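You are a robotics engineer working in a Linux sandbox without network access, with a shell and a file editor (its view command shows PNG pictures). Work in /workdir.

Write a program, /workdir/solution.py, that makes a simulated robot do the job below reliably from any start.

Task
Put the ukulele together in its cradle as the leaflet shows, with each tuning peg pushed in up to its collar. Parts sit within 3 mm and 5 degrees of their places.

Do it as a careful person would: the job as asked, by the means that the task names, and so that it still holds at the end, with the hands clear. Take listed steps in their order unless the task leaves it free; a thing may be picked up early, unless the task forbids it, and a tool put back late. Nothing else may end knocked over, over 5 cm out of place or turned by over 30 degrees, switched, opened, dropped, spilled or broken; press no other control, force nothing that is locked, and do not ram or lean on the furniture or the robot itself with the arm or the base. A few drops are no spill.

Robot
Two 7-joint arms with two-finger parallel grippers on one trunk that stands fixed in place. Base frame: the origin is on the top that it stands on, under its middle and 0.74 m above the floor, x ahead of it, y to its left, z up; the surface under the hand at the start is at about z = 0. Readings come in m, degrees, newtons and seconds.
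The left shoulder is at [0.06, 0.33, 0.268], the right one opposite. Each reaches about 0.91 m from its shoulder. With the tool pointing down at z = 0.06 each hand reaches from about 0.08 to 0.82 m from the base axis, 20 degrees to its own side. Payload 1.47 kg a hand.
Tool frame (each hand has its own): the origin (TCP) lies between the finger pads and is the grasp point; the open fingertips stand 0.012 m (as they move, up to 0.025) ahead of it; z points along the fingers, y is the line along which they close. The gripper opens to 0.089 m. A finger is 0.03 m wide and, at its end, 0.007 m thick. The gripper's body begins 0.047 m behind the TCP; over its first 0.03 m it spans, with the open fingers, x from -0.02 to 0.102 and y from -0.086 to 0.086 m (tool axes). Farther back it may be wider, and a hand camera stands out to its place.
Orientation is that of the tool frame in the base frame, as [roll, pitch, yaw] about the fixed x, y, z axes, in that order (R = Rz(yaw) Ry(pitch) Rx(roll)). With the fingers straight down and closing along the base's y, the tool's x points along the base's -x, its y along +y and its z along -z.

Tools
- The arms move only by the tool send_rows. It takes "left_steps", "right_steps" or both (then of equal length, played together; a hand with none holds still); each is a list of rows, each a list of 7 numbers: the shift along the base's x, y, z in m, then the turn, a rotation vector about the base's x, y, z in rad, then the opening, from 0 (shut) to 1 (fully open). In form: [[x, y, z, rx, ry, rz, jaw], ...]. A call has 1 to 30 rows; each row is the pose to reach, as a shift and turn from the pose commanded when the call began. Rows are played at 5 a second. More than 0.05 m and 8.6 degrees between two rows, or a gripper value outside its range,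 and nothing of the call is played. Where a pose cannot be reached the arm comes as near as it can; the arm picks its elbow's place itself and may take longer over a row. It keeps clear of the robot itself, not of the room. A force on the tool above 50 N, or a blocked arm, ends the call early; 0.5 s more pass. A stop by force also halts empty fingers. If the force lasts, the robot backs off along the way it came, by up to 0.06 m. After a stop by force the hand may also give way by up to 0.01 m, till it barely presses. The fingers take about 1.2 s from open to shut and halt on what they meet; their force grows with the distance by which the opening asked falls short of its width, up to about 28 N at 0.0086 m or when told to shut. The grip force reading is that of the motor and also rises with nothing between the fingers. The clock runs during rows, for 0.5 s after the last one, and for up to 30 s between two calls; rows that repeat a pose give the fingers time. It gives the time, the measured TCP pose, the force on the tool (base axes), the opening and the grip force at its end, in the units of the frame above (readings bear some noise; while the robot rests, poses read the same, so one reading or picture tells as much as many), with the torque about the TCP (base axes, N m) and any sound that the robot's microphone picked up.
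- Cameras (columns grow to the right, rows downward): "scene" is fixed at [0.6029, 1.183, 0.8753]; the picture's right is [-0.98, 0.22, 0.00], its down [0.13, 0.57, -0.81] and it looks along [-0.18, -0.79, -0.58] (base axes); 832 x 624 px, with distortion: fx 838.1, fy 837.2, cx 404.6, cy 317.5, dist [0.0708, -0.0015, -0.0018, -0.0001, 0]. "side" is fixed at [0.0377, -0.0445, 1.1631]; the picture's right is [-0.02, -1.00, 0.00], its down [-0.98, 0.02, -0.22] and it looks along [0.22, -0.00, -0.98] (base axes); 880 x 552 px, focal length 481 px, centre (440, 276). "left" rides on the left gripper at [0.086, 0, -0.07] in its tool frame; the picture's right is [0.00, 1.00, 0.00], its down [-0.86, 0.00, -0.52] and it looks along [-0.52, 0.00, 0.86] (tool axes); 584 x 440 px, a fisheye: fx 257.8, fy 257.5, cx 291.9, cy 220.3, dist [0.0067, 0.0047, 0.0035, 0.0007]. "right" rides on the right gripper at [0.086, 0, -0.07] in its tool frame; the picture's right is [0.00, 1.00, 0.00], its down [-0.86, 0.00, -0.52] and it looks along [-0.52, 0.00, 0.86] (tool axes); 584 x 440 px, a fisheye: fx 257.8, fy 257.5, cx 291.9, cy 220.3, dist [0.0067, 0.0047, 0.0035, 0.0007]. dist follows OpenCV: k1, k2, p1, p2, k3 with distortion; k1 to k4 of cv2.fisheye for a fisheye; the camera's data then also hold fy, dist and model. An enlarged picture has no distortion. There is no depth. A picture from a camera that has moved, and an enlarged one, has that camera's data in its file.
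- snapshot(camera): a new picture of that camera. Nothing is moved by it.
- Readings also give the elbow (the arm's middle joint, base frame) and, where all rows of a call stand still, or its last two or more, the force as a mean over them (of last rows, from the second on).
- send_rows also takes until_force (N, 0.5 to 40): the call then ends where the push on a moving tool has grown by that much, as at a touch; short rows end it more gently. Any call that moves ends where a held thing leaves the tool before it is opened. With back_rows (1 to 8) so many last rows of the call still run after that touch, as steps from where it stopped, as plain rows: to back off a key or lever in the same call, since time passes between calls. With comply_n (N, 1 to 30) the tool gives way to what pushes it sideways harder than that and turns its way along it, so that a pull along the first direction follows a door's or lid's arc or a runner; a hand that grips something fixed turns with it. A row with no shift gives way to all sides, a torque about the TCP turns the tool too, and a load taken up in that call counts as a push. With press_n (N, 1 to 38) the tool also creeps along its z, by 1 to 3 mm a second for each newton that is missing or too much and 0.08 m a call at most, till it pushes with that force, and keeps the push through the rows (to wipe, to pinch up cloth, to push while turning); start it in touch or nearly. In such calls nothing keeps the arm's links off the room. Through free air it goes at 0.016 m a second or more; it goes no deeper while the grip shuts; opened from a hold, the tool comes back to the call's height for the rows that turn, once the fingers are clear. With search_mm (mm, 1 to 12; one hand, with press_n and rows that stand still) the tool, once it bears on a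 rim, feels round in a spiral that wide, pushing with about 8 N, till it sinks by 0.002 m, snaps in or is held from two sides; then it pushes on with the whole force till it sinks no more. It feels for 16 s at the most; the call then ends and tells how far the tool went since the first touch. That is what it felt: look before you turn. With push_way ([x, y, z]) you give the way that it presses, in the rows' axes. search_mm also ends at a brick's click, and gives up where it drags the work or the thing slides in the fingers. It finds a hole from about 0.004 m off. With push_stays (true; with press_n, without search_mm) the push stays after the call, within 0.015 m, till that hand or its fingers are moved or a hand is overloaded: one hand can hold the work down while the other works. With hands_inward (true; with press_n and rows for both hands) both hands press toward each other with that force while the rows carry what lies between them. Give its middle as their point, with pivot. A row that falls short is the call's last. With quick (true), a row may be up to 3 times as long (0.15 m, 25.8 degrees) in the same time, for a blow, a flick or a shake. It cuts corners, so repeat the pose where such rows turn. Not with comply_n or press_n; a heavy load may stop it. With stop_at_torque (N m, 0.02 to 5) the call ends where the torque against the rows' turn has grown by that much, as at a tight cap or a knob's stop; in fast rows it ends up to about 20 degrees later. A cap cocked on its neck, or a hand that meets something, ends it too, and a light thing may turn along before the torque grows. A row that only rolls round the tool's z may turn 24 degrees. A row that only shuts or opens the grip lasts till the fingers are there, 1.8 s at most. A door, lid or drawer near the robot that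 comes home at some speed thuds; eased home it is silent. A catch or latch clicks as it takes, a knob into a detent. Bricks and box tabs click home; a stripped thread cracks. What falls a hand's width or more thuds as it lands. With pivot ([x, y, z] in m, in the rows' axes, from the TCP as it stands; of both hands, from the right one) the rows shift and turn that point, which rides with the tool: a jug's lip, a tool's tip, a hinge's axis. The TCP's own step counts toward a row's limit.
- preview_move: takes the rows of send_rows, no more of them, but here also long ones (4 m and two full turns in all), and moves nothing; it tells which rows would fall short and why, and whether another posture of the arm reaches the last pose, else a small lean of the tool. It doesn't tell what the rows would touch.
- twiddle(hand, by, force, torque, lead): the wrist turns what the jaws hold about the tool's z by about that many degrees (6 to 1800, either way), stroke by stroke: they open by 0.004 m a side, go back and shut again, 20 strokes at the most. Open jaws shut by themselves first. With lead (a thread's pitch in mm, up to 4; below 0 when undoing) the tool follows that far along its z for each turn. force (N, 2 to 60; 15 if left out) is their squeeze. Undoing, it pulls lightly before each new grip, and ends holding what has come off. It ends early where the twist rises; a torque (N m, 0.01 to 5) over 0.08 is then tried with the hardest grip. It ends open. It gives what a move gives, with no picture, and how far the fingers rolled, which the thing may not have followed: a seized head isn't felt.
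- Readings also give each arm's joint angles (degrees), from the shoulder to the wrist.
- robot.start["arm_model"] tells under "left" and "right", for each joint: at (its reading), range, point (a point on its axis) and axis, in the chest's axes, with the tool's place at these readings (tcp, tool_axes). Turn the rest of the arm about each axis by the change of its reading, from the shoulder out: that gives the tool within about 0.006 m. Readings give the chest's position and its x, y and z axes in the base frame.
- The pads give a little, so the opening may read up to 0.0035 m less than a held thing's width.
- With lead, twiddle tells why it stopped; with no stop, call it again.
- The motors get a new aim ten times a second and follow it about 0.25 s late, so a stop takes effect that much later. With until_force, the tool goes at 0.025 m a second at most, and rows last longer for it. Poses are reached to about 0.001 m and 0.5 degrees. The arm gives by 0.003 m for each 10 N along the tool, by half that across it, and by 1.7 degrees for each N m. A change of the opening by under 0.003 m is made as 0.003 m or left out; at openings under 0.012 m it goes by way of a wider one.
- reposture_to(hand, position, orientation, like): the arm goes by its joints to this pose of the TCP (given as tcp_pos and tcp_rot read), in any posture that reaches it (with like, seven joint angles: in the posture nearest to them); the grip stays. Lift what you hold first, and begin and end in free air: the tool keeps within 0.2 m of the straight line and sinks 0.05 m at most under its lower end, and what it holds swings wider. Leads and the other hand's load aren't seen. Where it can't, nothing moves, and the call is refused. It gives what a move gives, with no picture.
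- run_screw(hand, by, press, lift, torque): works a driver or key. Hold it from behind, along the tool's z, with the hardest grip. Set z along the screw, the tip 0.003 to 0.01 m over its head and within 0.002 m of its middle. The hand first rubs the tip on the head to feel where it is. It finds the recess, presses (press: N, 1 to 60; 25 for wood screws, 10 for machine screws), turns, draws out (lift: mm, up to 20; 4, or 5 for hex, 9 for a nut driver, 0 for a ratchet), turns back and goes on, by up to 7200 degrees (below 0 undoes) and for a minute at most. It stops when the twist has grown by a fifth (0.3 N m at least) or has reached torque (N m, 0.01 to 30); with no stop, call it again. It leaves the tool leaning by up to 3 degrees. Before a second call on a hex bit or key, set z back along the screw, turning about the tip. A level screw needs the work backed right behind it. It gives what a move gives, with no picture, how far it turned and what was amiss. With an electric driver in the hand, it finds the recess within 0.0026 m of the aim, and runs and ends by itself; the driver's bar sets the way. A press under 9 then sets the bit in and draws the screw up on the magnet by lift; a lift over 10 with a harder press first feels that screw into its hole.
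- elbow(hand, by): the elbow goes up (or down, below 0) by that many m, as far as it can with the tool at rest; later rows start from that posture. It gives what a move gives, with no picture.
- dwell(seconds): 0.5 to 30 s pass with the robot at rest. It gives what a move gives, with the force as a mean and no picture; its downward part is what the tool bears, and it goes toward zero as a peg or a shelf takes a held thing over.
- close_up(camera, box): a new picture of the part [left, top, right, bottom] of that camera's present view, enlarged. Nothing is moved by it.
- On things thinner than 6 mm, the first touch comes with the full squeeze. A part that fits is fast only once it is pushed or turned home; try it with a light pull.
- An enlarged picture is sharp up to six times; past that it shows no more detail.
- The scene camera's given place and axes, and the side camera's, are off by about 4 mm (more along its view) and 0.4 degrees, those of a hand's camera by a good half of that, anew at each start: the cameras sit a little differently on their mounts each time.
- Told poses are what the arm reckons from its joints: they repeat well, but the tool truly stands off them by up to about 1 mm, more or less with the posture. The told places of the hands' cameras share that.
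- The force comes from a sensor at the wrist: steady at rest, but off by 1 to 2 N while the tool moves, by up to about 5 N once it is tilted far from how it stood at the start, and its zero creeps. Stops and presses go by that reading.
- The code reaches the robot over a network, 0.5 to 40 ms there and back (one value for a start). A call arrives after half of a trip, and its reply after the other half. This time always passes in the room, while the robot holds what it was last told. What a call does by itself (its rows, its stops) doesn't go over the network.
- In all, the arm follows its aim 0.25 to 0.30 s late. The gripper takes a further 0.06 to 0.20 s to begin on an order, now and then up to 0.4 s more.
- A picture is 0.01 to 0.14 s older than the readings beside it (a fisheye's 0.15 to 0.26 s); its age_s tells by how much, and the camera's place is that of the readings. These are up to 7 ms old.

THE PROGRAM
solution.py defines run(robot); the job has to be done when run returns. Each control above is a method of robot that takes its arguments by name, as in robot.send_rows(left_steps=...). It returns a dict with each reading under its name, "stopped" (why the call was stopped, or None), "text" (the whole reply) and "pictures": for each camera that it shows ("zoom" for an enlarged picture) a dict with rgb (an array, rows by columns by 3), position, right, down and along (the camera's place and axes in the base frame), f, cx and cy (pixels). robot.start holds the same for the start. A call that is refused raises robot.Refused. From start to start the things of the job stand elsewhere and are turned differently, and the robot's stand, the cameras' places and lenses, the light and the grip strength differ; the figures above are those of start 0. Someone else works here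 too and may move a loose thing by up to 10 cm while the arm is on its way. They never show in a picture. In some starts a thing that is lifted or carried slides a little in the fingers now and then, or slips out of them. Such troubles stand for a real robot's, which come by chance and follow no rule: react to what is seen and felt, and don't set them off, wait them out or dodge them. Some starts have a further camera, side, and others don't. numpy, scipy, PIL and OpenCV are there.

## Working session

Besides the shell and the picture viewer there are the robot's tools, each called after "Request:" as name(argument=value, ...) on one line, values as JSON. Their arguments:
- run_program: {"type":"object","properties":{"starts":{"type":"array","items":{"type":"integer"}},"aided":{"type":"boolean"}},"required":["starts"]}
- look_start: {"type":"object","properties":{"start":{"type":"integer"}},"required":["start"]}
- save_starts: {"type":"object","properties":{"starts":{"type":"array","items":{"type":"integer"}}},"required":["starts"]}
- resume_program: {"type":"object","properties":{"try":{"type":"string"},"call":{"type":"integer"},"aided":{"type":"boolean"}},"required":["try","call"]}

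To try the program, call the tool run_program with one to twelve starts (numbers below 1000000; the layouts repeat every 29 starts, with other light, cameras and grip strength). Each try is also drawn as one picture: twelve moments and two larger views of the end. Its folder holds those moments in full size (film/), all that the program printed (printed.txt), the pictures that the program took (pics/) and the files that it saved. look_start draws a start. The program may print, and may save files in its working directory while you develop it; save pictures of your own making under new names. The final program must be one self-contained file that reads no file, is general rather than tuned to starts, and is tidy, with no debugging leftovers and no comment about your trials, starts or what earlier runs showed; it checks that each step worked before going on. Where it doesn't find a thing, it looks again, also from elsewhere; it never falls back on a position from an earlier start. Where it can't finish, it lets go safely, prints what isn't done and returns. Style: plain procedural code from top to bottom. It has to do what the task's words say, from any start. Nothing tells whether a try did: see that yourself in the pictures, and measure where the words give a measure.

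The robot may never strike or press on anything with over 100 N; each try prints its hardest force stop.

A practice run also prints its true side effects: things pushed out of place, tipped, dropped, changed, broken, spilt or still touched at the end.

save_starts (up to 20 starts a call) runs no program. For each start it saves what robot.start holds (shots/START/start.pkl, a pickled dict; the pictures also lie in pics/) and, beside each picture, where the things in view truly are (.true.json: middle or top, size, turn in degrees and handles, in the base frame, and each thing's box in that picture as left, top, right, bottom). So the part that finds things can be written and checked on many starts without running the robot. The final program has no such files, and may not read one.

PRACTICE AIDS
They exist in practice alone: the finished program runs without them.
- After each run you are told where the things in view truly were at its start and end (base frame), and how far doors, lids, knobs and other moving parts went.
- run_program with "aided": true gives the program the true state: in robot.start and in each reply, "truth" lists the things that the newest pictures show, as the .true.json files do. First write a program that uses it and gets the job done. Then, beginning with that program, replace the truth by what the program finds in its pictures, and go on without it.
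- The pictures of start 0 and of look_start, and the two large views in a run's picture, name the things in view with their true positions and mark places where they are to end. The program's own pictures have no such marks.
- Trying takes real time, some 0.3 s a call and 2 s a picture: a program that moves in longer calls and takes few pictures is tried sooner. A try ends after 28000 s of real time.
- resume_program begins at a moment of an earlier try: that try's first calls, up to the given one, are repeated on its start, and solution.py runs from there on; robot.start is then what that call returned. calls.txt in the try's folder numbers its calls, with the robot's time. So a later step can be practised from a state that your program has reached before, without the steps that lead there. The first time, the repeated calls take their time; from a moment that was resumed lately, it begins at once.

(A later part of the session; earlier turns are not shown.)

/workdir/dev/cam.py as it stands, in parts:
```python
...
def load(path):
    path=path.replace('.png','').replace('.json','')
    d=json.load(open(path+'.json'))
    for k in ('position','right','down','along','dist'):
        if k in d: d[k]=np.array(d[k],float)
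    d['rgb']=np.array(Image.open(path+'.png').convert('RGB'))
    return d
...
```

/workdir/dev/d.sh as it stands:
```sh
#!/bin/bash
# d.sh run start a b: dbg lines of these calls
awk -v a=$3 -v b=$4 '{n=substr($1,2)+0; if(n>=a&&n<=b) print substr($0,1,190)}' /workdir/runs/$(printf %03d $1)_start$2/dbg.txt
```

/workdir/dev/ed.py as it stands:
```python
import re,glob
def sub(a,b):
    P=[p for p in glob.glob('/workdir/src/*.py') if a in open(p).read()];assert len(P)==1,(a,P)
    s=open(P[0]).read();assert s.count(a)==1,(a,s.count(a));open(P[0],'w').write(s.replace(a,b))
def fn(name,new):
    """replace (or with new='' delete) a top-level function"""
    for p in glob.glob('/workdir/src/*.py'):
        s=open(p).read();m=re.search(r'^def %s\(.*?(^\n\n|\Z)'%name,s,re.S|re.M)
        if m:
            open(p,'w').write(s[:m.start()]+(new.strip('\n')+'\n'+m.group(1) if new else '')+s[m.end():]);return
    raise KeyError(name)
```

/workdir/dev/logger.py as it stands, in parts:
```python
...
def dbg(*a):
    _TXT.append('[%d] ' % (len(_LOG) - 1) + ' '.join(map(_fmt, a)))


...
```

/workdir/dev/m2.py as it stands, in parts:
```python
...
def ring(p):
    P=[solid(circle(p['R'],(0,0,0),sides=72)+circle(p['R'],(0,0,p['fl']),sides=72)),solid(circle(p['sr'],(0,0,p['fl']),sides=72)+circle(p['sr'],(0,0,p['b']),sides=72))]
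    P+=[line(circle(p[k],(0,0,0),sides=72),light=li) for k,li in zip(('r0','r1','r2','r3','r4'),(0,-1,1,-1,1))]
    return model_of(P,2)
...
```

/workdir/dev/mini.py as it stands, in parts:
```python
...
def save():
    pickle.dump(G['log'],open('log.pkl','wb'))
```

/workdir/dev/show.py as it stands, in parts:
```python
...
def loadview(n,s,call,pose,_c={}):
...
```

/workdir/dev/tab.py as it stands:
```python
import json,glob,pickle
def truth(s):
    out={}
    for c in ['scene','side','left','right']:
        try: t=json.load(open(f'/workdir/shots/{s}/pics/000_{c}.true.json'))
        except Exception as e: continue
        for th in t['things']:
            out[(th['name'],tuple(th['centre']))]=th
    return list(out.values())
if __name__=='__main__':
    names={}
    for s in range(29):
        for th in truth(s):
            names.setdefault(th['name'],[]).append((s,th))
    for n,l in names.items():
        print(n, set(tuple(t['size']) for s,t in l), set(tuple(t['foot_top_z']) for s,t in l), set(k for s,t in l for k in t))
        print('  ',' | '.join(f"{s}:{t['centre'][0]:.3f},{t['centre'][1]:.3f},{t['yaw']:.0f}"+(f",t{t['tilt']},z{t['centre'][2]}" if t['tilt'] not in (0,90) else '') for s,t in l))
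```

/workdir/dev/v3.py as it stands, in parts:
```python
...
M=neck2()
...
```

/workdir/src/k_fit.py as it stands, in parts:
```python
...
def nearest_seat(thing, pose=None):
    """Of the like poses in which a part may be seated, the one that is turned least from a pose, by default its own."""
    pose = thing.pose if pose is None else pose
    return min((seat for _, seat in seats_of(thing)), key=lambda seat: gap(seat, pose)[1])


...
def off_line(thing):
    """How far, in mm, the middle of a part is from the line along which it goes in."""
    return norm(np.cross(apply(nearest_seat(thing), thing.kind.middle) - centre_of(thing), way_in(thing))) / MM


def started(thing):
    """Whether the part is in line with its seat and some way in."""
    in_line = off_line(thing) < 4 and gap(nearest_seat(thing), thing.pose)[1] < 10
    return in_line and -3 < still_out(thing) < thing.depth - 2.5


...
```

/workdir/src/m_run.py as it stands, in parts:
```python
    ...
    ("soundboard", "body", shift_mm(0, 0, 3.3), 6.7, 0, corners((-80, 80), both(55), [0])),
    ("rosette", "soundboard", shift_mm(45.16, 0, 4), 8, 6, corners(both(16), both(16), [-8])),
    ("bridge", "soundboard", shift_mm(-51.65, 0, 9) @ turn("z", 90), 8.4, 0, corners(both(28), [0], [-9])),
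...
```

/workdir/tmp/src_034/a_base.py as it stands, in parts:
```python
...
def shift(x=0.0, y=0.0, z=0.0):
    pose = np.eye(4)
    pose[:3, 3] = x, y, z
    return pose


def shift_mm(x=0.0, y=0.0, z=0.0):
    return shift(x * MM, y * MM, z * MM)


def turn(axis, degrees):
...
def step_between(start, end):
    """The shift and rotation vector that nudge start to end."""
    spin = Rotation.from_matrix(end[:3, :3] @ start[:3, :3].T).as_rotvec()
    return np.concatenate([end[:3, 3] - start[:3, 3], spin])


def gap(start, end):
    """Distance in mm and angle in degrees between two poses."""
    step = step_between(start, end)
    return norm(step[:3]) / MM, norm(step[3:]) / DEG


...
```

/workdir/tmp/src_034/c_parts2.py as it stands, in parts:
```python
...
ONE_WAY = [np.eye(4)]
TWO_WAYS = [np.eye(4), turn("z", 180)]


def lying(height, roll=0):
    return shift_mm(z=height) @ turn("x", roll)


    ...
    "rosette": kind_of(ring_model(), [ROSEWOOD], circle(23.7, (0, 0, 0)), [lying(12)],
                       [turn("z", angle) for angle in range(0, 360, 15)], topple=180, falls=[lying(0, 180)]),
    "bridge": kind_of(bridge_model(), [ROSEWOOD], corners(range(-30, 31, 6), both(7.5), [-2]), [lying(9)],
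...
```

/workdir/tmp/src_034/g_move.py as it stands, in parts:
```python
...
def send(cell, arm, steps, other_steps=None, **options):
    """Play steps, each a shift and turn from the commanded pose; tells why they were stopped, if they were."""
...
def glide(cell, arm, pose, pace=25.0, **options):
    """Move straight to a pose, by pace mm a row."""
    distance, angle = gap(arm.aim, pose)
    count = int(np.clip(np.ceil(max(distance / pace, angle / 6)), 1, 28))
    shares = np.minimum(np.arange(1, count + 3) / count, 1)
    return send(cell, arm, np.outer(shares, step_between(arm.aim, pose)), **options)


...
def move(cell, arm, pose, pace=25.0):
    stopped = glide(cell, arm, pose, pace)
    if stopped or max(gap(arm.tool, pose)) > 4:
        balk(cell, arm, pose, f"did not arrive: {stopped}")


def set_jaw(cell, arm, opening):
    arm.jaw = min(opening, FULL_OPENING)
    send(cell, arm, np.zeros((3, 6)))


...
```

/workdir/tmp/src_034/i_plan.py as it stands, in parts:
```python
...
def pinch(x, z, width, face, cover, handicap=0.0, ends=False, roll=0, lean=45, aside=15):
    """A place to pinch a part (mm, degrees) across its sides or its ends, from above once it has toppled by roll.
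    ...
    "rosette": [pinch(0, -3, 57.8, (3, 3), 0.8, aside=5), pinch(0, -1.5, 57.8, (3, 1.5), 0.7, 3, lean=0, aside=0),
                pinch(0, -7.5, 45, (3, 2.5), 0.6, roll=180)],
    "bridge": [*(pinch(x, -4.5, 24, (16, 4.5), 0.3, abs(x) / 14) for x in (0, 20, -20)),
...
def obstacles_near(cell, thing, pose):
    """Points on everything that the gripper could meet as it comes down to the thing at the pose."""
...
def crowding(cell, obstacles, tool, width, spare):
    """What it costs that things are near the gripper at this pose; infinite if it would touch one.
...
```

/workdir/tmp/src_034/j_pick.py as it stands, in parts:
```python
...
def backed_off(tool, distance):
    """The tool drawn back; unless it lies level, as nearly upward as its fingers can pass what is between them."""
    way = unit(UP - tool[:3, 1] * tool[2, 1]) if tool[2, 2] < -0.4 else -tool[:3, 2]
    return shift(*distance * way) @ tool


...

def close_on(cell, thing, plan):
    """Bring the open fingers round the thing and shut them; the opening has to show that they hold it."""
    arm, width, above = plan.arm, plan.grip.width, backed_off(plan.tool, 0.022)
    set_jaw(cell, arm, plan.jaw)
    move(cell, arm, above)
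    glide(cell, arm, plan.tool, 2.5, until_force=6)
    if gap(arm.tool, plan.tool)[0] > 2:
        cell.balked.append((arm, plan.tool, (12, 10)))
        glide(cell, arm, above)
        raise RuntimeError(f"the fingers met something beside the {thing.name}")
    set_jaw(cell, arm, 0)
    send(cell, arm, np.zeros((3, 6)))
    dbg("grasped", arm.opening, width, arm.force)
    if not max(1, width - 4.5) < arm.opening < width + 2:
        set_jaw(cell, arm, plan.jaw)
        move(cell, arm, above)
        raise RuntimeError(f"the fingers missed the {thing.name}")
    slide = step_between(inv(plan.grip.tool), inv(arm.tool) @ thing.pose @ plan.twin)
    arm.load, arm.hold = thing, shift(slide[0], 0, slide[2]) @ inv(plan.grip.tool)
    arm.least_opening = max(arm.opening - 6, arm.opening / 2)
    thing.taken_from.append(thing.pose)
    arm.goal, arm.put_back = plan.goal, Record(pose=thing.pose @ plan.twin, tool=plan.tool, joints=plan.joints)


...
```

```bash
cd /workdir/dev; python3 ros2.py | paste - - - ; python3 - <<'E'
from show import *
from PIL import Image
ims=[]
for n,s,c in (34,275,334),(34,275,341),(34,275,477),(34,275,366):
    v=loadview(n,s,c,None);im=np.clip(v.image,0,255).astype('u1');print(im.shape)
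    ims.append(cv2.resize(im,(700,700),interpolation=cv2.INTER_CUBIC))
Image.fromarray(np.vstack([np.hstack(ims[:2]),np.hstack(ims[2:])])).save('/workdir/tmp/a.png')
E
```

```text
0.0 33 242  58.0 58.0 58.0  27.5	0.5 23 143  58.0 58.0 58.0  26.7	0.7 33 269  58.0 58.0 58.0  26.9
0.8 22 101  58.0 58.0 58.0  27.2	1.0 26 201  58.1 58.1 58.1  27.1	1.1 22 100  57.9 57.9 57.9  24.4
1.3 23 131  58.1 58.1 58.1  27.7	1.5 34 291  58.0 58.0 58.0  20.1	2.1 32 235  58.0 58.0 58.0  20.4
2.2 26 175  58.0 58.0 58.0  27.3	2.6 23 129  57.9 57.9 57.9  28.0	2.8 34 256  58.0 58.0 58.0  27.4
3.4 26 190  57.5 57.5 57.5  27.4	3.5 32 250  57.5 57.5 57.5  22.9	3.8 27 217  57.6 57.6 57.6  27.1
4.0 32 239  57.6 57.6 57.6  25.7	4.1 26 179  57.7 57.7 57.7  27.5	4.2 24 154  57.6 57.6 57.6  24.6
4.5 22 102  56.8 56.8 41.6  21.7	5.3 33 256  57.7 57.7 57.7  27.3	5.9 26 196  57.8 57.8 57.8  27.3
6.1 17 46  57.6 57.6 57.6  27.0	6.6 33 261  57.6 57.6 57.6  26.8	6.8 24 159  57.5 57.5 57.5  27.2
8.7 27 225  57.3 57.3 57.3  22.9	8.9 34 270  57.1 57.1 57.1  26.9	9.0 34 283  57.1 57.1 57.1  21.4
9.0 22 91  57.2 57.2 57.2  26.8	9.5 22 89  57.3 57.3 57.3  23.6	9.7 33 260  57.1 57.1 57.1  27.4
10.1 33 255  56.7 56.7 56.7  25.7	10.7 24 171  57.0 57.0 57.0  26.3	10.9 27 204  56.9 56.9 56.9  26.7
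11.2 34 275  56.9 56.9 56.9  27.5	11.2 32 249  56.8 56.8 56.8  27.3	11.2 17 43  56.9 56.9 56.9  27.2
11.2 23 125  56.8 56.8 56.8  27.1	11.4 23 116  56.7 56.7 56.7  27.8	11.6 26 178  56.8 56.8 56.8  22.3
12.3 17 39  56.9 56.9 56.9  27.7	12.4 23 120  56.8 56.8 56.8  25.5	12.4 24 172  56.7 56.7 56.7  27.7
12.9 27 230  57.3 57.3 57.3  27.1	12.9 23 117  57.2 57.2 57.2  27.6	13.1 23 118  56.7 56.7 56.7  27.0
14.6 32 253  57.3 57.3 57.3  25.0	15.3 13 46  57.6 57.6 57.6  26.3	15.3 23 124  57.5 57.5 57.5  26.8
15.7 26 194  57.6 57.6 57.6  27.1	15.9 22 99  57.7 57.7 57.7  26.7	17.2 24 170  57.7 57.7 57.7  24.5
17.5 32 243  57.6 57.6 57.6  20.5	17.6 34 271  57.6 57.6 57.6  26.1	18.8 24 165  57.9 57.9 57.9  27.2
18.8 27 223  58.0 58.0 58.0  27.3	19.0 27 211  57.5 57.5 57.5  27.6	19.2 34 269  57.7 57.7 57.7  27.3
19.6 33 267  57.6 57.6 57.6  24.2	20.1 33 262  58.1 58.1 58.1  27.1	20.7 24 167  58.0 58.0 58.0  26.7
21.0 27 209  57.9 57.9 57.9  26.5	21.2 13 39  58.0 58.0 58.0  27.3	21.7 27 208  58.0 58.0 58.0  27.6
21.7 32 251  58.0 58.0 58.0  26.6	21.7 34 277  58.0 58.0 58.0  26.8	21.9 23 128  58.0 58.0 58.0  26.9
14 1.47 1.8263731614200924	16 5.58 -0.08630632016058008	24 1.62 1.048602947524605
38 1.92 -2.1771274056684136	42 1.57 -0.23116702216614218	48 2.64 0.2009529075844809
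(584, 584, 3)
(584, 584, 3)
(584, 584, 3)
(584, 584, 3)
```

View /workdir/tmp/a.png

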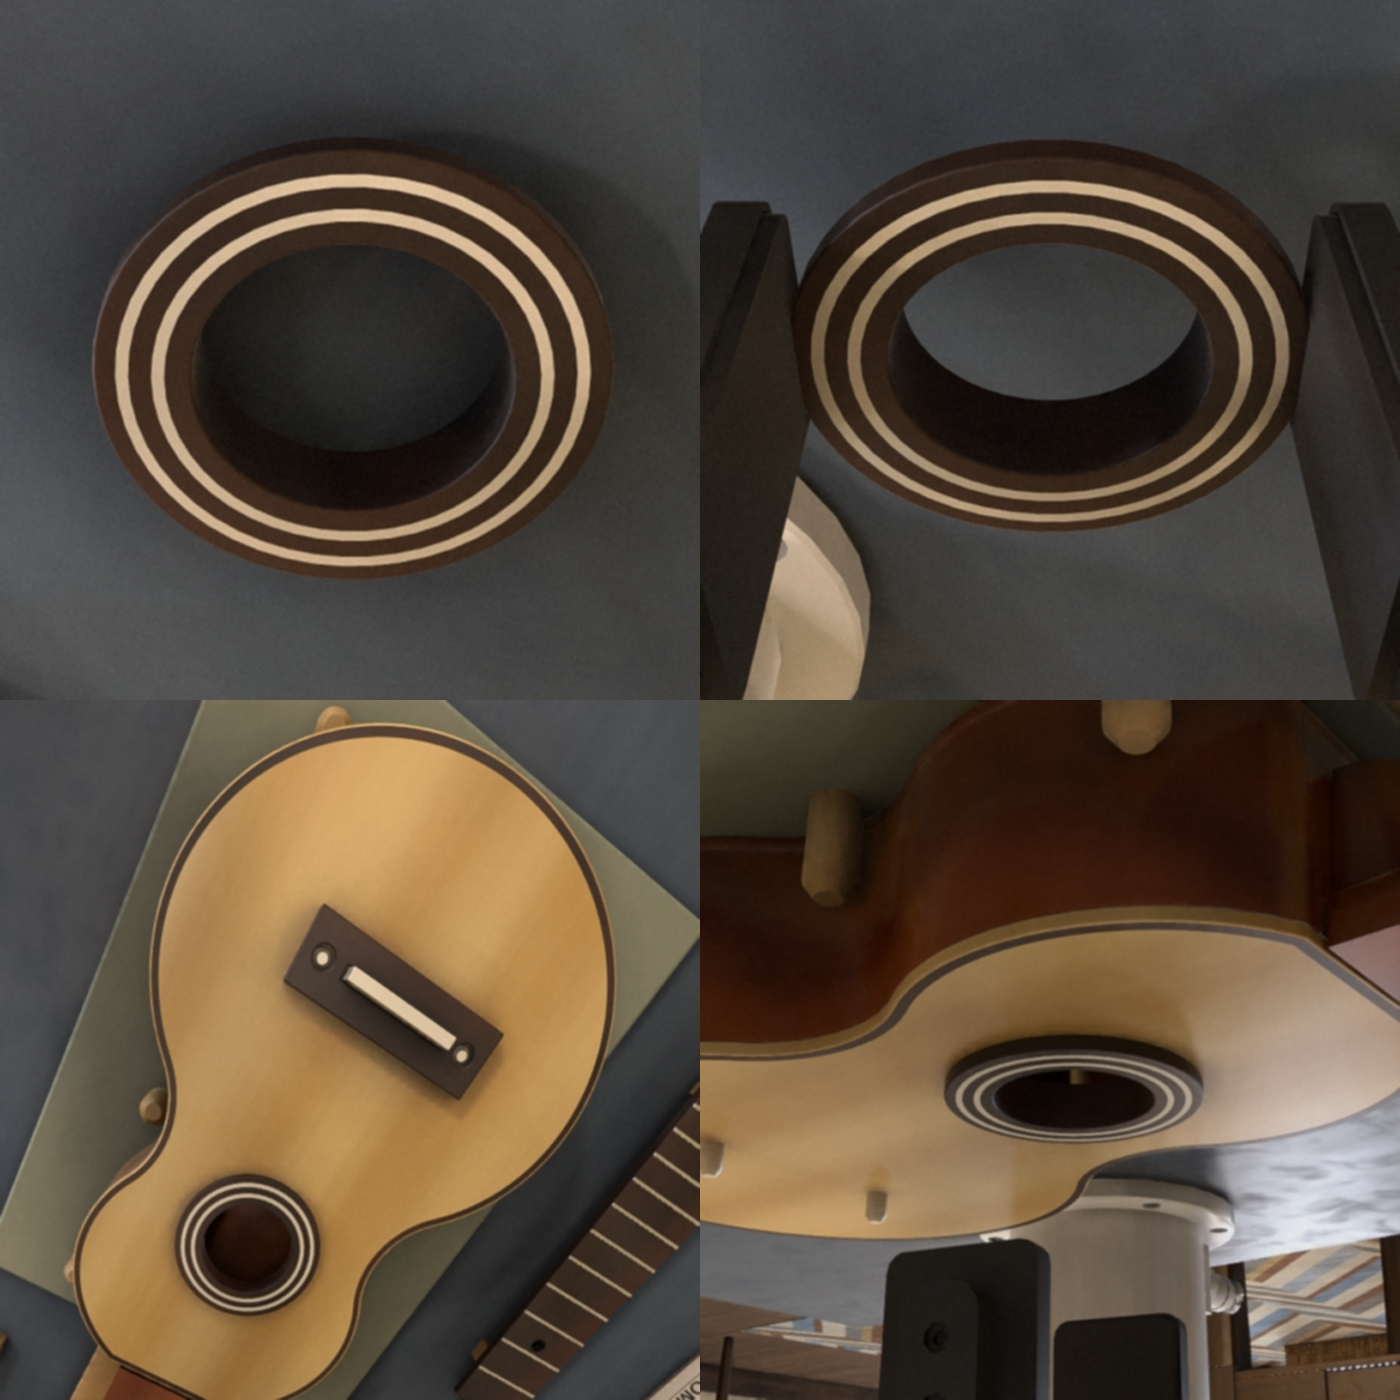

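```bash
cd /workdir/runs; for f in 0[23]*_start*/dbg.txt; do grep -E "plan rosette|grasped .* (45|57.8) |held |TROUBLE.*rosette" $f | awk -v f=${f%%/*} '/plan rosette/{p=$0} /grasped .* 45 /{sub(/.*(toppled|detour|True)/,"",p); sub(/\] \[.*/,"]",p); print f, $1, $3, $5,$6,$7, "|", p}'; done; cd ../dev; ./d.sh 34 271 600 730 | cut -c1-150 | grep -v "sight\|resting"
```

```text
027_start230 [425] 43.5 [0.1 -0.2 4.9] | [420] plan rosette left foot 5.35 0.0 45 54.0 [0.0 -0.0 -28.28][-0.0 0.0 0.0]
033_start260 [1219] 43.5 [0.4 -0.3 4.5] |  6.91 1.03 45 54.0 [5.82 -0.0 -29.21][0.0 15.0 180.0]
033_start262 [1505] 0.0 [4.3 -2.5 21.4] |  4.56 0.0 45 54.0 [5.2 -0.0 -26.9][0.0 15.0 180.0]
033_start262 [1524] 43.6 [-0.6 -1.4 9.1] |  4.89 0.0 45 54.0 [5.2 -0.0 -26.9][0.0 15.0 180.0]
034_start256 [1288] 44.5 [0.4 0.6 0.1] |  6.64 0.0 45 54.0 [0.0 -0.0 -28.28][0.0 0.0 180.0]
034_start271 [446] 42.0 [-4.4 1.5 11.2] |  4.29 0.0 45 54.0 [-5.2 -0.0 -26.9][0.0 -15.0 180.0]
034_start271 [479] 0.0 [-0.5 1.2 3.1] |  4.23 0.0 45 54.0 [-5.2 -0.0 -26.9][0.0 -15.0 180.0]
034_start271 [499] 37.6 [-3.3 1.7 12.3] |  4.39 0.0 45 54.0 [-5.2 -0.0 -26.9][0.0 -15.0 180.0]
034_start271 [545] 0.0 [-0.2 1.0 0.6] |  4.59 0.0 45 54.0 [-5.2 -0.0 -26.9][0.0 -15.0 180.0]
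034_start271 [564] 0.0 [0.3 0.8 0.0] |  6.52 1.03 45 54.0 [5.82 -0.0 -29.21][-0.0 -15.0 0.0]
034_start271 [622] 43.7 [-1.1 1.7 6.7] |  4.38 0.0 45 54.0 [-5.2 -0.0 -26.9][-0.0 15.0 0.0]
[600] still there? 0.65 [1.33 2.74]
[600] plan rosette left toppled 4.97 0.0 45 54.0 [5.2 -0.0 -26.9][0.0 15.0 180.0] [29.0 36.0 0.0 101.0 14.0 50.0 -132.0]
[608] locate rosette 0.64 [523.26 29.35 -0.56][180.0 -0.02 -2.3] moved [0.66 2.83]
[608] plan rosette left toppled 4.78 0.0 45 54.0 [-5.2 -0.0 -26.9][-0.0 15.0 0.0] [34.0 26.0 -1.0 125.0 1.0 14.0 0.0]
[617] locate rosette 0.72 [523.13 28.64 -0.51][-179.99 0.01 -2.15] moved [0.73 0.15]
[617] plan rosette left toppled 4.38 0.0 45 54.0 [-5.2 -0.0 -26.9][-0.0 15.0 0.0] [35.0 26.0 -2.0 125.0 1.0 14.0 0.0]
[622] grasped 43.7 45 [-1.1 1.7 6.7]
[624] held 0.71 [0.76 1.08 1.75 0.09 -0.24 -0.01]
[629] plan rosette right detour 7.26 0.0 57.8 66.8 [-4.55 0.0 13.96][180.0 15.0 180.0] [31.0 -5.0 -13.0 150.0 95.0 67.0 -144.0]
[634] held 0.88 [1.47 -1.62 -0.8 -0.1 0.33 -0.08]
[639] grasped 57.1 57.8 [-0.4 0.5 -1.2]
[647] held 0.86 [-0.19 -0.58 0.17 0.1 -0.01 -0.01]
[651] SAYS stopped in row 23 (right hand): touch
[653] plan rosette right True 1.19 0.0 57.8 66.8 [0.0 0.0 15.24][180.0 0.0 -0.0] [5.0 16.0 4.0 134.0 -2.0 30.0 -4.0]
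[662] locate rosette 0.78 [498.18 -261.36 10.96][-0.07 0.01 -164.79] moved [2.42 0.41]
[662] plan rosette right True 1.01 0.0 57.8 66.8 [0.0 0.0 15.24][180.0 0.0 180.0] [10.0 16.0 -1.0 134.0 1.0 29.0 8.0]
[667] grasped 58.0 57.8 [0.2 0.4 -0.3]
[669] held 0.92 [0.34 0.42 -0.82 -0.41 -0.17 0.0]
[712] centred 26 [-0.2 0.02 6.07 -0.11 0.26 -0.18]
[716] RESULT rosette -0.42 [-0.13 -0.14 -0.45 0.06 0.05 -0.24]
[716] plan bridge left True 4.42 1.36 24 33.0 [0.0 0.0 19.25][180.0 0.0 -0.0] [79.0 24.0 6.0 122.0 -9.0 35.0 -144.0]
[729] locate bridge 0.43 [113.2 -168.1 7.98][-0.16 0.21 123.81] moved [4.74 2.49]
[729] TROUBLE the bridge is not where it was seen @ install/install/fetch/pick_up/inspect/locate/miss
```

```bash
cd /workdir/dev; cat > ros3.py <<'E'
import sys,pickle,numpy as np,glob,re
from scipy.spatial.transform import Rotation as R
o=[]
for f in sorted(glob.glob('/workdir/runs/03[2-9]_start*/dbg.txt')):
    T=open(f).read().split('\n');num=lambda l:int(l[1:l.index(']')]);L=pickle.load(open(f.replace('dbg.txt','log.pkl'),'rb'))
    for c in [num(l) for l in T if 'centred' in l]:
        while L[c][0]=='close_up': c-=1
        h='left' if 'left_steps' in L[c][1] else 'right';M=R.from_euler('xyz',L[c][2][h+'_tcp_rot'],degrees=True).as_matrix()
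        P=float(sys.argv[1]);o.append((np.degrees(np.arctan2(M[1,1],M[0,1]))-float(sys.argv[2])+P/2)%P-P/2)
print(np.round(o,1))
E
python3 ros3.py 15 0; grep -n "twins" ../src/*.py | cut -c1-170
```

```text
[-0.1  0.7 -0.2  0.4 -0.3 -0.7  0.   0.4 -0.1 -0.5 -0.6 -0.3  0.5  0.4
  0.2  1.   0.4 -0.4 -0.1  0.1  0.4 -1.   0.7 -0.4 -0.5 -0.4  0.   0.
 -0.3  0.3 -0.1]
../src/c_parts2.py:18:def kind_of(model, colours, patch, lies, twins=ONE_WAY, topple=0, falls=()):
../src/c_parts2.py:22:    twins = [shift(*middle) @ twin @ shift(*-middle) for twin in twins]
../src/c_parts2.py:27:                  lies=lies, twins=twins, topple=topple, falls=falls,
../src/d_look.py:68:    upright = sum((lie @ twin @ inv(lie))[2, 2] > 0.9 for twin in kind.twins)
../src/i_plan.py:143:    twins = [rolled(thing.kind, np.eye(4), rock) @ twin for rock in rocks for twin in thing.kind.twins]
../src/i_plan.py:145:    for twin, grip in itertools.product(twins, grips):
../src/i_plan.py:209:        for roll, heading in itertools.product((45, 90), range(0, 360, 360 // max(2, len(thing.kind.twins)))):
../src/i_plan.py:219:    return [(0, shift_mm(z=above) @ host @ thing.seat @ twin) for twin in thing.kind.twins]
../src/i_plan.py:255:            poses = [pose @ twin for twin in thing.kind.twins[:4]]
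```

```bash
cd /workdir/dev; cat > e1.py <<'E'
from ed import *
sub('''[turn("z", angle) for angle in range(0, 360, 15)], topple=180, falls=[lying(0, 180)]),''','''[turn("z", angle) for angle in np.arange(0, 360, FACET)], topple=180, falls=[lying(0, 180)]),''')
sub('''TWO_WAYS = [np.eye(4), turn("z", 180)]
''','''TWO_WAYS = [np.eye(4), turn("z", 180)]
# The rosette looks round, but it and its hole have facets; it lies free in the hole only where they match.
FACET, ACROSS_FACETS = 22.5, 57.25
''')
sub('''("rosette", "soundboard", shift_mm(45.16, 0, 4), 8, 6,''','''("rosette", "soundboard", shift_mm(45.16, 0, 4) @ turn("z", 7.5), 8, 6,''')
sub('''pinch(0, -7.5, 45, (3, 2.5), 0.6, roll=180)]''','''pinch(0, -7.8, 44.5, (3, 2.2), 0.8, roll=180, lean=0)]''')
sub("off_line(thing) < 4 and gap(nearest_seat(thing), thing.pose)[1] < 10","off_line(thing) < 4 and gap(nearest_seat(thing), thing.pose)[1] < 12")
fn('close_on','''
def shut_on(cell, thing, plan):
    """Bring the open fingers round the thing and shut them; the opening has to show that they hold it."""
    arm, width, above = plan.arm, plan.grip.width, backed_off(plan.tool, 0.022)
    set_jaw(cell, arm, plan.jaw)
    move(cell, arm, above)
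    glide(cell, arm, plan.tool, 2.5, until_force=6)
    if gap(arm.tool, plan.tool)[0] > 2:
        cell.balked.append((arm, plan.tool, (12, 10)))
        glide(cell, arm, above)
        raise RuntimeError(f"the fingers met something beside the {thing.name}")
    set_jaw(cell, arm, 0)
    send(cell, arm, np.zeros((3, 6)))
    dbg("grasped", arm.opening, width, arm.force)
    if not max(1, width - 4.5) < arm.opening < width + 2:
        set_jaw(cell, arm, plan.jaw)
        move(cell, arm, above)
        raise RuntimeError(f"the fingers missed the {thing.name}")


def shut_on_facets(cell, ring, plan):
    """Try the grip at several turns about the rosette, till the opening shows that the fingers lie flat on facets."""
    obstacles, first = obstacles_near(cell, ring, ring.pose), plan.twin
    for share in np.array([0, 4, -4, 2, -2, 6, 1, -1, 3, -3, 5, -5]) / 12:
        twin = turn("z", share * FACET) @ first
        if not share or crowding(cell, obstacles, ring.pose @ twin @ plan.grip.tool, plan.jaw, 0) < np.inf:
            plan.twin, plan.tool = twin, ring.pose @ twin @ plan.grip.tool
            shut_on(cell, ring, plan)
            if plan.arm.opening < ACROSS_FACETS:
                return


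def close_on(cell, thing, plan):
    """Grip the thing, and note how it is held."""
    arm = plan.arm
    (shut_on_facets if thing.name == "rosette" and plan.goal.seated else shut_on)(cell, thing, plan)
    slide = step_between(inv(plan.grip.tool), inv(arm.tool) @ thing.pose @ plan.twin)
    arm.load, arm.hold = thing, shift(slide[0], 0, slide[2]) @ inv(plan.grip.tool)
    arm.least_opening = max(arm.opening - 6, arm.opening / 2)
    thing.taken_from.append(thing.pose)
    arm.goal, arm.put_back = plan.goal, Record(pose=thing.pose @ plan.twin, tool=plan.tool, joints=plan.joints)
''')
sub('''        for roll, heading in itertools.product((45, 90), range(0, 360, 360 // max(2, len(thing.kind.twins)))):
''','''        for roll, heading in itertools.product((45, 90), np.arange(0, 360, 360 / max(2, len(thing.kind.twins)))):
''')
E
python3 e1.py; ./d.sh 34 270 60 100 | cut -c1-200 | head -20;  ./d.sh 34 270 270 420 | cut -c1-200 | grep -v "resting"; ./d.sh 34 270 600 720 | cut -c1-170
```

```text
[67] calibrated left 0.9 [1.29 1.51 0.5][0.01 -0.19 -0.13] [319.11 180.58 59.47][0.05 0.04 -90.23]
[67] found soundboard [(0.76, [409.0, 476.0, 20.0]), (0.28, [439.0, 454.0, 22.0]), (0.28, [374.0, 462.0, 23.0])]
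[67] found neck [(0.82, [473.0, -96.0, 31.0]), (0.17, [317.0, 139.0, 30.0]), (0.13, [326.0, 108.0, 30.0])]
[67] found fretboard [(0.79, [484.0, 201.0, 17.0]), (0.39, [483.0, 171.0, 17.0]), (0.31, [487.0, 150.0, 12.0])]
[67] found rack [(0.44, [354.0, -359.0, 10.0]), (0.15, [291.0, -39.0, 9.0]), (-0.02, [354.0, -313.0, 11.0])]
[67] found holder [(0.83, [234.0, -49.0, 7.0]), (0.42, [181.0, -192.0, 9.0]), (0.31, [233.0, -8.0, 6.0])]
[67] found rosette [(0.75, [473.0, -422.0, 5.0])]
[67] found bridge [(0.76, [588.0, -278.0, 4.0]), (0.27, [312.0, 433.0, 13.0])]
[67] found brace [(0.75, [177.0, -196.0, 6.0]), (0.57, [461.0, -89.0, 15.0]), (0.44, [153.0, -219.0, 10.0])]
[81] found rack [(0.54, [354.0, -359.0, 11.0]), (0.12, [354.0, -314.0, 13.0]), (0.12, [355.0, -394.0, 13.0])]
[81] found peg [(0.53, [314.0, -387.0, 20.0]), (0.52, [314.0, -331.0, 20.0]), (0.52, [393.0, -387.0, 21.0]), (0.47, [384.0, -346.0, 16.0])]
[93] resting [0.81]
[93] closer 0.81 0.79 [314.31 -387.37 20.26][0.37 -0.43 -0.13]
[274] found string guide [(0.37, [359.0, 18.0, 12.0]), (0.29, [278.0, 417.0, -0.0]), (0.28, [299.0, 433.0, 12.0])]
[288] closer 0.39 0.29 [357.97 18.47 16.1][0.0 -0.0 2.09]
[300] closer 0.36 0.21 [290.28 415.98 3.48][90.0 0.01 89.06]
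[312] closer 0.4 0.02 [293.17 429.85 2.5][90.0 0.0 -0.11]
[324] closer 0.27 0.15 [305.68 413.7 31.06][60.17 8.02 1.93]
[324] TROUBLE the string guide is nowhere to be seen @ put_aside/find_again
[364] found string guide [(0.39, [359.0, 17.0, 10.0]), (0.3, [278.0, 418.0, 1.0]), (0.22, [300.0, 428.0, 20.0])]
[378] closer 0.77 0.63 [361.63 18.3 20.93][0.87 20.51 2.71]
[378] plan string guide left detour 5.88 1.41 6 15.0 [0.0 0.0 12.62][180.0 0.0 -0.0] [26.0 23.0 14.0 122.0 9.0 50.0 -144.0]
[386] locate string guide 0.82 [361.59 18.14 21.11][1.01 21.53 2.64] moved [0.82 2.57]
[386] plan string guide left detour 5.59 2.03 6 15.0 [5.0 0.0 16.62][180.0 0.0 180.0] [24.0 25.0 16.0 118.0 8.0 54.0 -144.0]
[391] grasped 5.9 6 [0.8 0.5 0.7]
[393] held 0.89 [0.12 -0.38 -0.17 -0.91 0.52 0.06]
[398] SAYS stopped in row 23 (left hand): touch
[400] plan neck left True 2.8 1.66 38.32 47.32 [130.0 0.0 19.01][180.0 0.0 -0.0] [43.0 34.0 3.0 97.0 -1.0 49.0 -44.0]
[409] locate neck 0.83 [474.94 39.63 48.88][0.19 -0.01 -90.26] moved [0.6 0.75]
[409] plan neck left True 2.39 1.66 38.32 47.32 [130.0 0.0 19.01][180.0 0.0 -0.0] [44.0 34.0 1.0 98.0 -1.0 48.0 -44.0]
[414] grasped 38.3 38.32 [0.4 0.4 0.9]
[416] held 0.89 [-0.08 1.02 0.19 -0.59 -0.1 -0.26]
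[600] fed 3.92 of 8.4 [0.06 0.41 3.92 -0.0 0.0 -0.04]
[602] sight 2 [0.82 0.72] host [-0.13 0.12 0.04 0.01 0.03 -0.03] part [-0.1 -0.25 0.0 0.48 0.69 -0.11]
[602] seen 4.2 [0.08 0.04 3.88 0.47 0.67 -0.11]
[603] SAYS stopped in row 10 (right hand): touch
[603] fed -0.4 of 8.4 [-0.0 0.1 -0.44 0.06 0.07 -0.11]
[605] sight 2 [0.84 0.71] host [0.14 0.32 -0.14 0.0 -0.0 -0.02] part [0.06 0.23 -0.2 -0.4 0.09 0.14]
[605] seen -0.41 [-0.08 0.01 -0.49 -0.34 0.16 0.04]
[609] sight 2 [0.84 0.72] host [0.16 -0.05 0.0 0.0 -0.03 -0.05] part [0.39 0.23 0.21 0.68 -0.36 -0.36]
[609] RESULT bridge -0.2 [0.16 0.29 -0.28 0.34 -0.17 -0.28]
[609] plan saddle right True 3.55 2.14 4 13.0 [0.0 0.0 18.5][180.0 0.0 180.0] [70.0 21.0 3.0 128.0 8.0 26.0 76.0]
[619] resting [0.91 0.9]
[619] locate saddle 0.9 [196.43 149.42 15.95][0.03 0.0 169.45] moved [2.15 7.31]
[619] plan saddle right True 3.69 2.3 4 13.0 [-5.0 0.0 18.5][180.0 0.0 180.0] [74.0 23.0 -0.0 122.0 0.0 35.0 84.0]
[624] grasped 4.0 4 [-0.6 -0.9 1.2]
[626] held 0.8 [-0.3 -0.15 0.19 0.13 1.48 -0.08]
[631] sight 1 [0.71 0.81] host [-1.52 1.08 -1.41 -0.23 0.02 -0.18] part [-0.43 -0.01 0.0 -0.02 -0.33 -0.02]
[637] sight 2 [0.7 0.79] host [-0.12 -0.35 0.06 -0.0 0.02 -0.02] part [-1.07 0.2 -1.59 1.27 1.64 -0.7]
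[640] sight 2 [0.66 0.71 0.76] host [-0.0 -0.14 0.06 -0.0 0.02 -0.01] part [-0.16 0.01 0.19 -0.02 0.12 -0.63]
[642] fed 1.3 of 6 [-0.3 0.27 1.24 -0.21 0.2 -0.22]
[644] sight 2 [0.64 0.7 0.78] host [0.04 -0.17 -0.02 -0.01 0.03 0.01] part [0.1 0.1 -1.33 0.04 -0.19 -0.43]
[644] seen -0.06 [-0.25 0.54 -0.07 -0.15 -0.03 -0.66]
[645] SAYS stopped in row 7 (right hand): touch
[645] fed -1.46 of 6 [-0.05 0.69 -1.47 -0.15 -0.03 -0.26]
[647] sight 2 [0.65 0.73 0.79] host [0.11 -0.11 -0.09 -0.01 0.03 0.01] part [-0.05 0.04 0.54 0.0 -0.61 -0.39]
[647] seen -0.62 [-0.21 0.84 -0.84 -0.14 -0.68 -0.66]
[651] sight 2 [0.66 0.66 0.71] host [0.11 0.44 -0.12 -0.0 -0.0 0.07] part [0.39 -0.69 2.32 -0.35 0.53 2.05]
[651] RESULT saddle 1.65 [-0.08 0.29 1.6 0.47 0.16 1.33]
[651] TROUBLE the saddle is not home @ install/install
[668] sight 3 [0.6 0.82] host [1.5 -0.01 1.03 -0.01 -0.07 0.42] part [1.17 0.37 1.2 0.59 0.39 -0.11]
[668] examined saddle False 1.86 [0.25 -0.09 1.77 -0.12 -0.3 0.79]
[670] plan saddle right True 5.38 2.14 4 13.0 [0.0 0.0 18.5][180.0 0.0 180.0] [67.0 36.0 -2.0 87.0 2.0 56.0 64.0]
[678] resting [0.97]
[678] locate saddle 0.97 [319.04 233.58 81.83][-0.08 0.19 -179.69] moved [0.67 0.3]
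[678] plan saddle right True 5.0 2.14 4 13.0 [0.0 0.0 18.5][180.0 0.0 180.0] [67.0 36.0 -3.0 87.0 2.0 56.0 64.0]
[683] grasped 4.0 4 [-0.5 -1.1 1.3]
[685] held 0.98 [0.31 -0.0 -0.53 0.59 0.66 0.06]
[690] sight 1 [0.7 0.95] host [-1.35 0.15 -1.19 -0.16 -0.01 0.24] part [-0.04 -0.31 -0.72 -0.1 0.12 -0.21]
[696] sight 2 [0.69 0.72 0.85] host [0.11 -0.27 0.08 0.01 0.03 -0.01] part [-1.71 0.29 -1.97 0.09 0.18 0.38]
[699] sight 2 [0.69 0.72 0.85] host [-0.05 -0.14 0.11 0.0 0.02 -0.01] part [0.13 -0.06 0.01 0.07 0.05 -0.1]
[701] fed 1.67 of 6 [-0.1 -0.11 1.61 0.07 -0.19 0.12]
[703] sight 2 [0.61 0.66 0.86] host [0.07 0.07 0.04 -0.02 0.01 -0.03] part [-0.31 0.01 0.21 -0.14 -0.53 -0.05]
[703] seen 2.01 [-0.48 -0.17 1.78 -0.05 -0.73 0.1]
[704] SAYS stopped in row 7 (right hand): touch
[704] fed 0.27 of 6 [-0.26 0.09 0.2 -0.15 -0.23 0.1]
[706] sight 2 [0.62 0.71 0.87] host [0.57 -0.3 1.3 -0.07 0.06 -0.27] part [0.75 -0.37 1.12 -0.01 1.27 0.14]
[706] seen 0.32 [-0.08 0.01 0.02 -0.09 0.98 0.52]
[710] sight 2 [0.62 0.59 0.94] host [0.13 0.31 0.04 0.0 -0.01 0.02] part [0.55 0.48 0.31 0.11 -1.07 -0.25]
[710] RESULT saddle 0.31 [-0.33 -0.19 0.29 -0.01 0.08 0.25]
```

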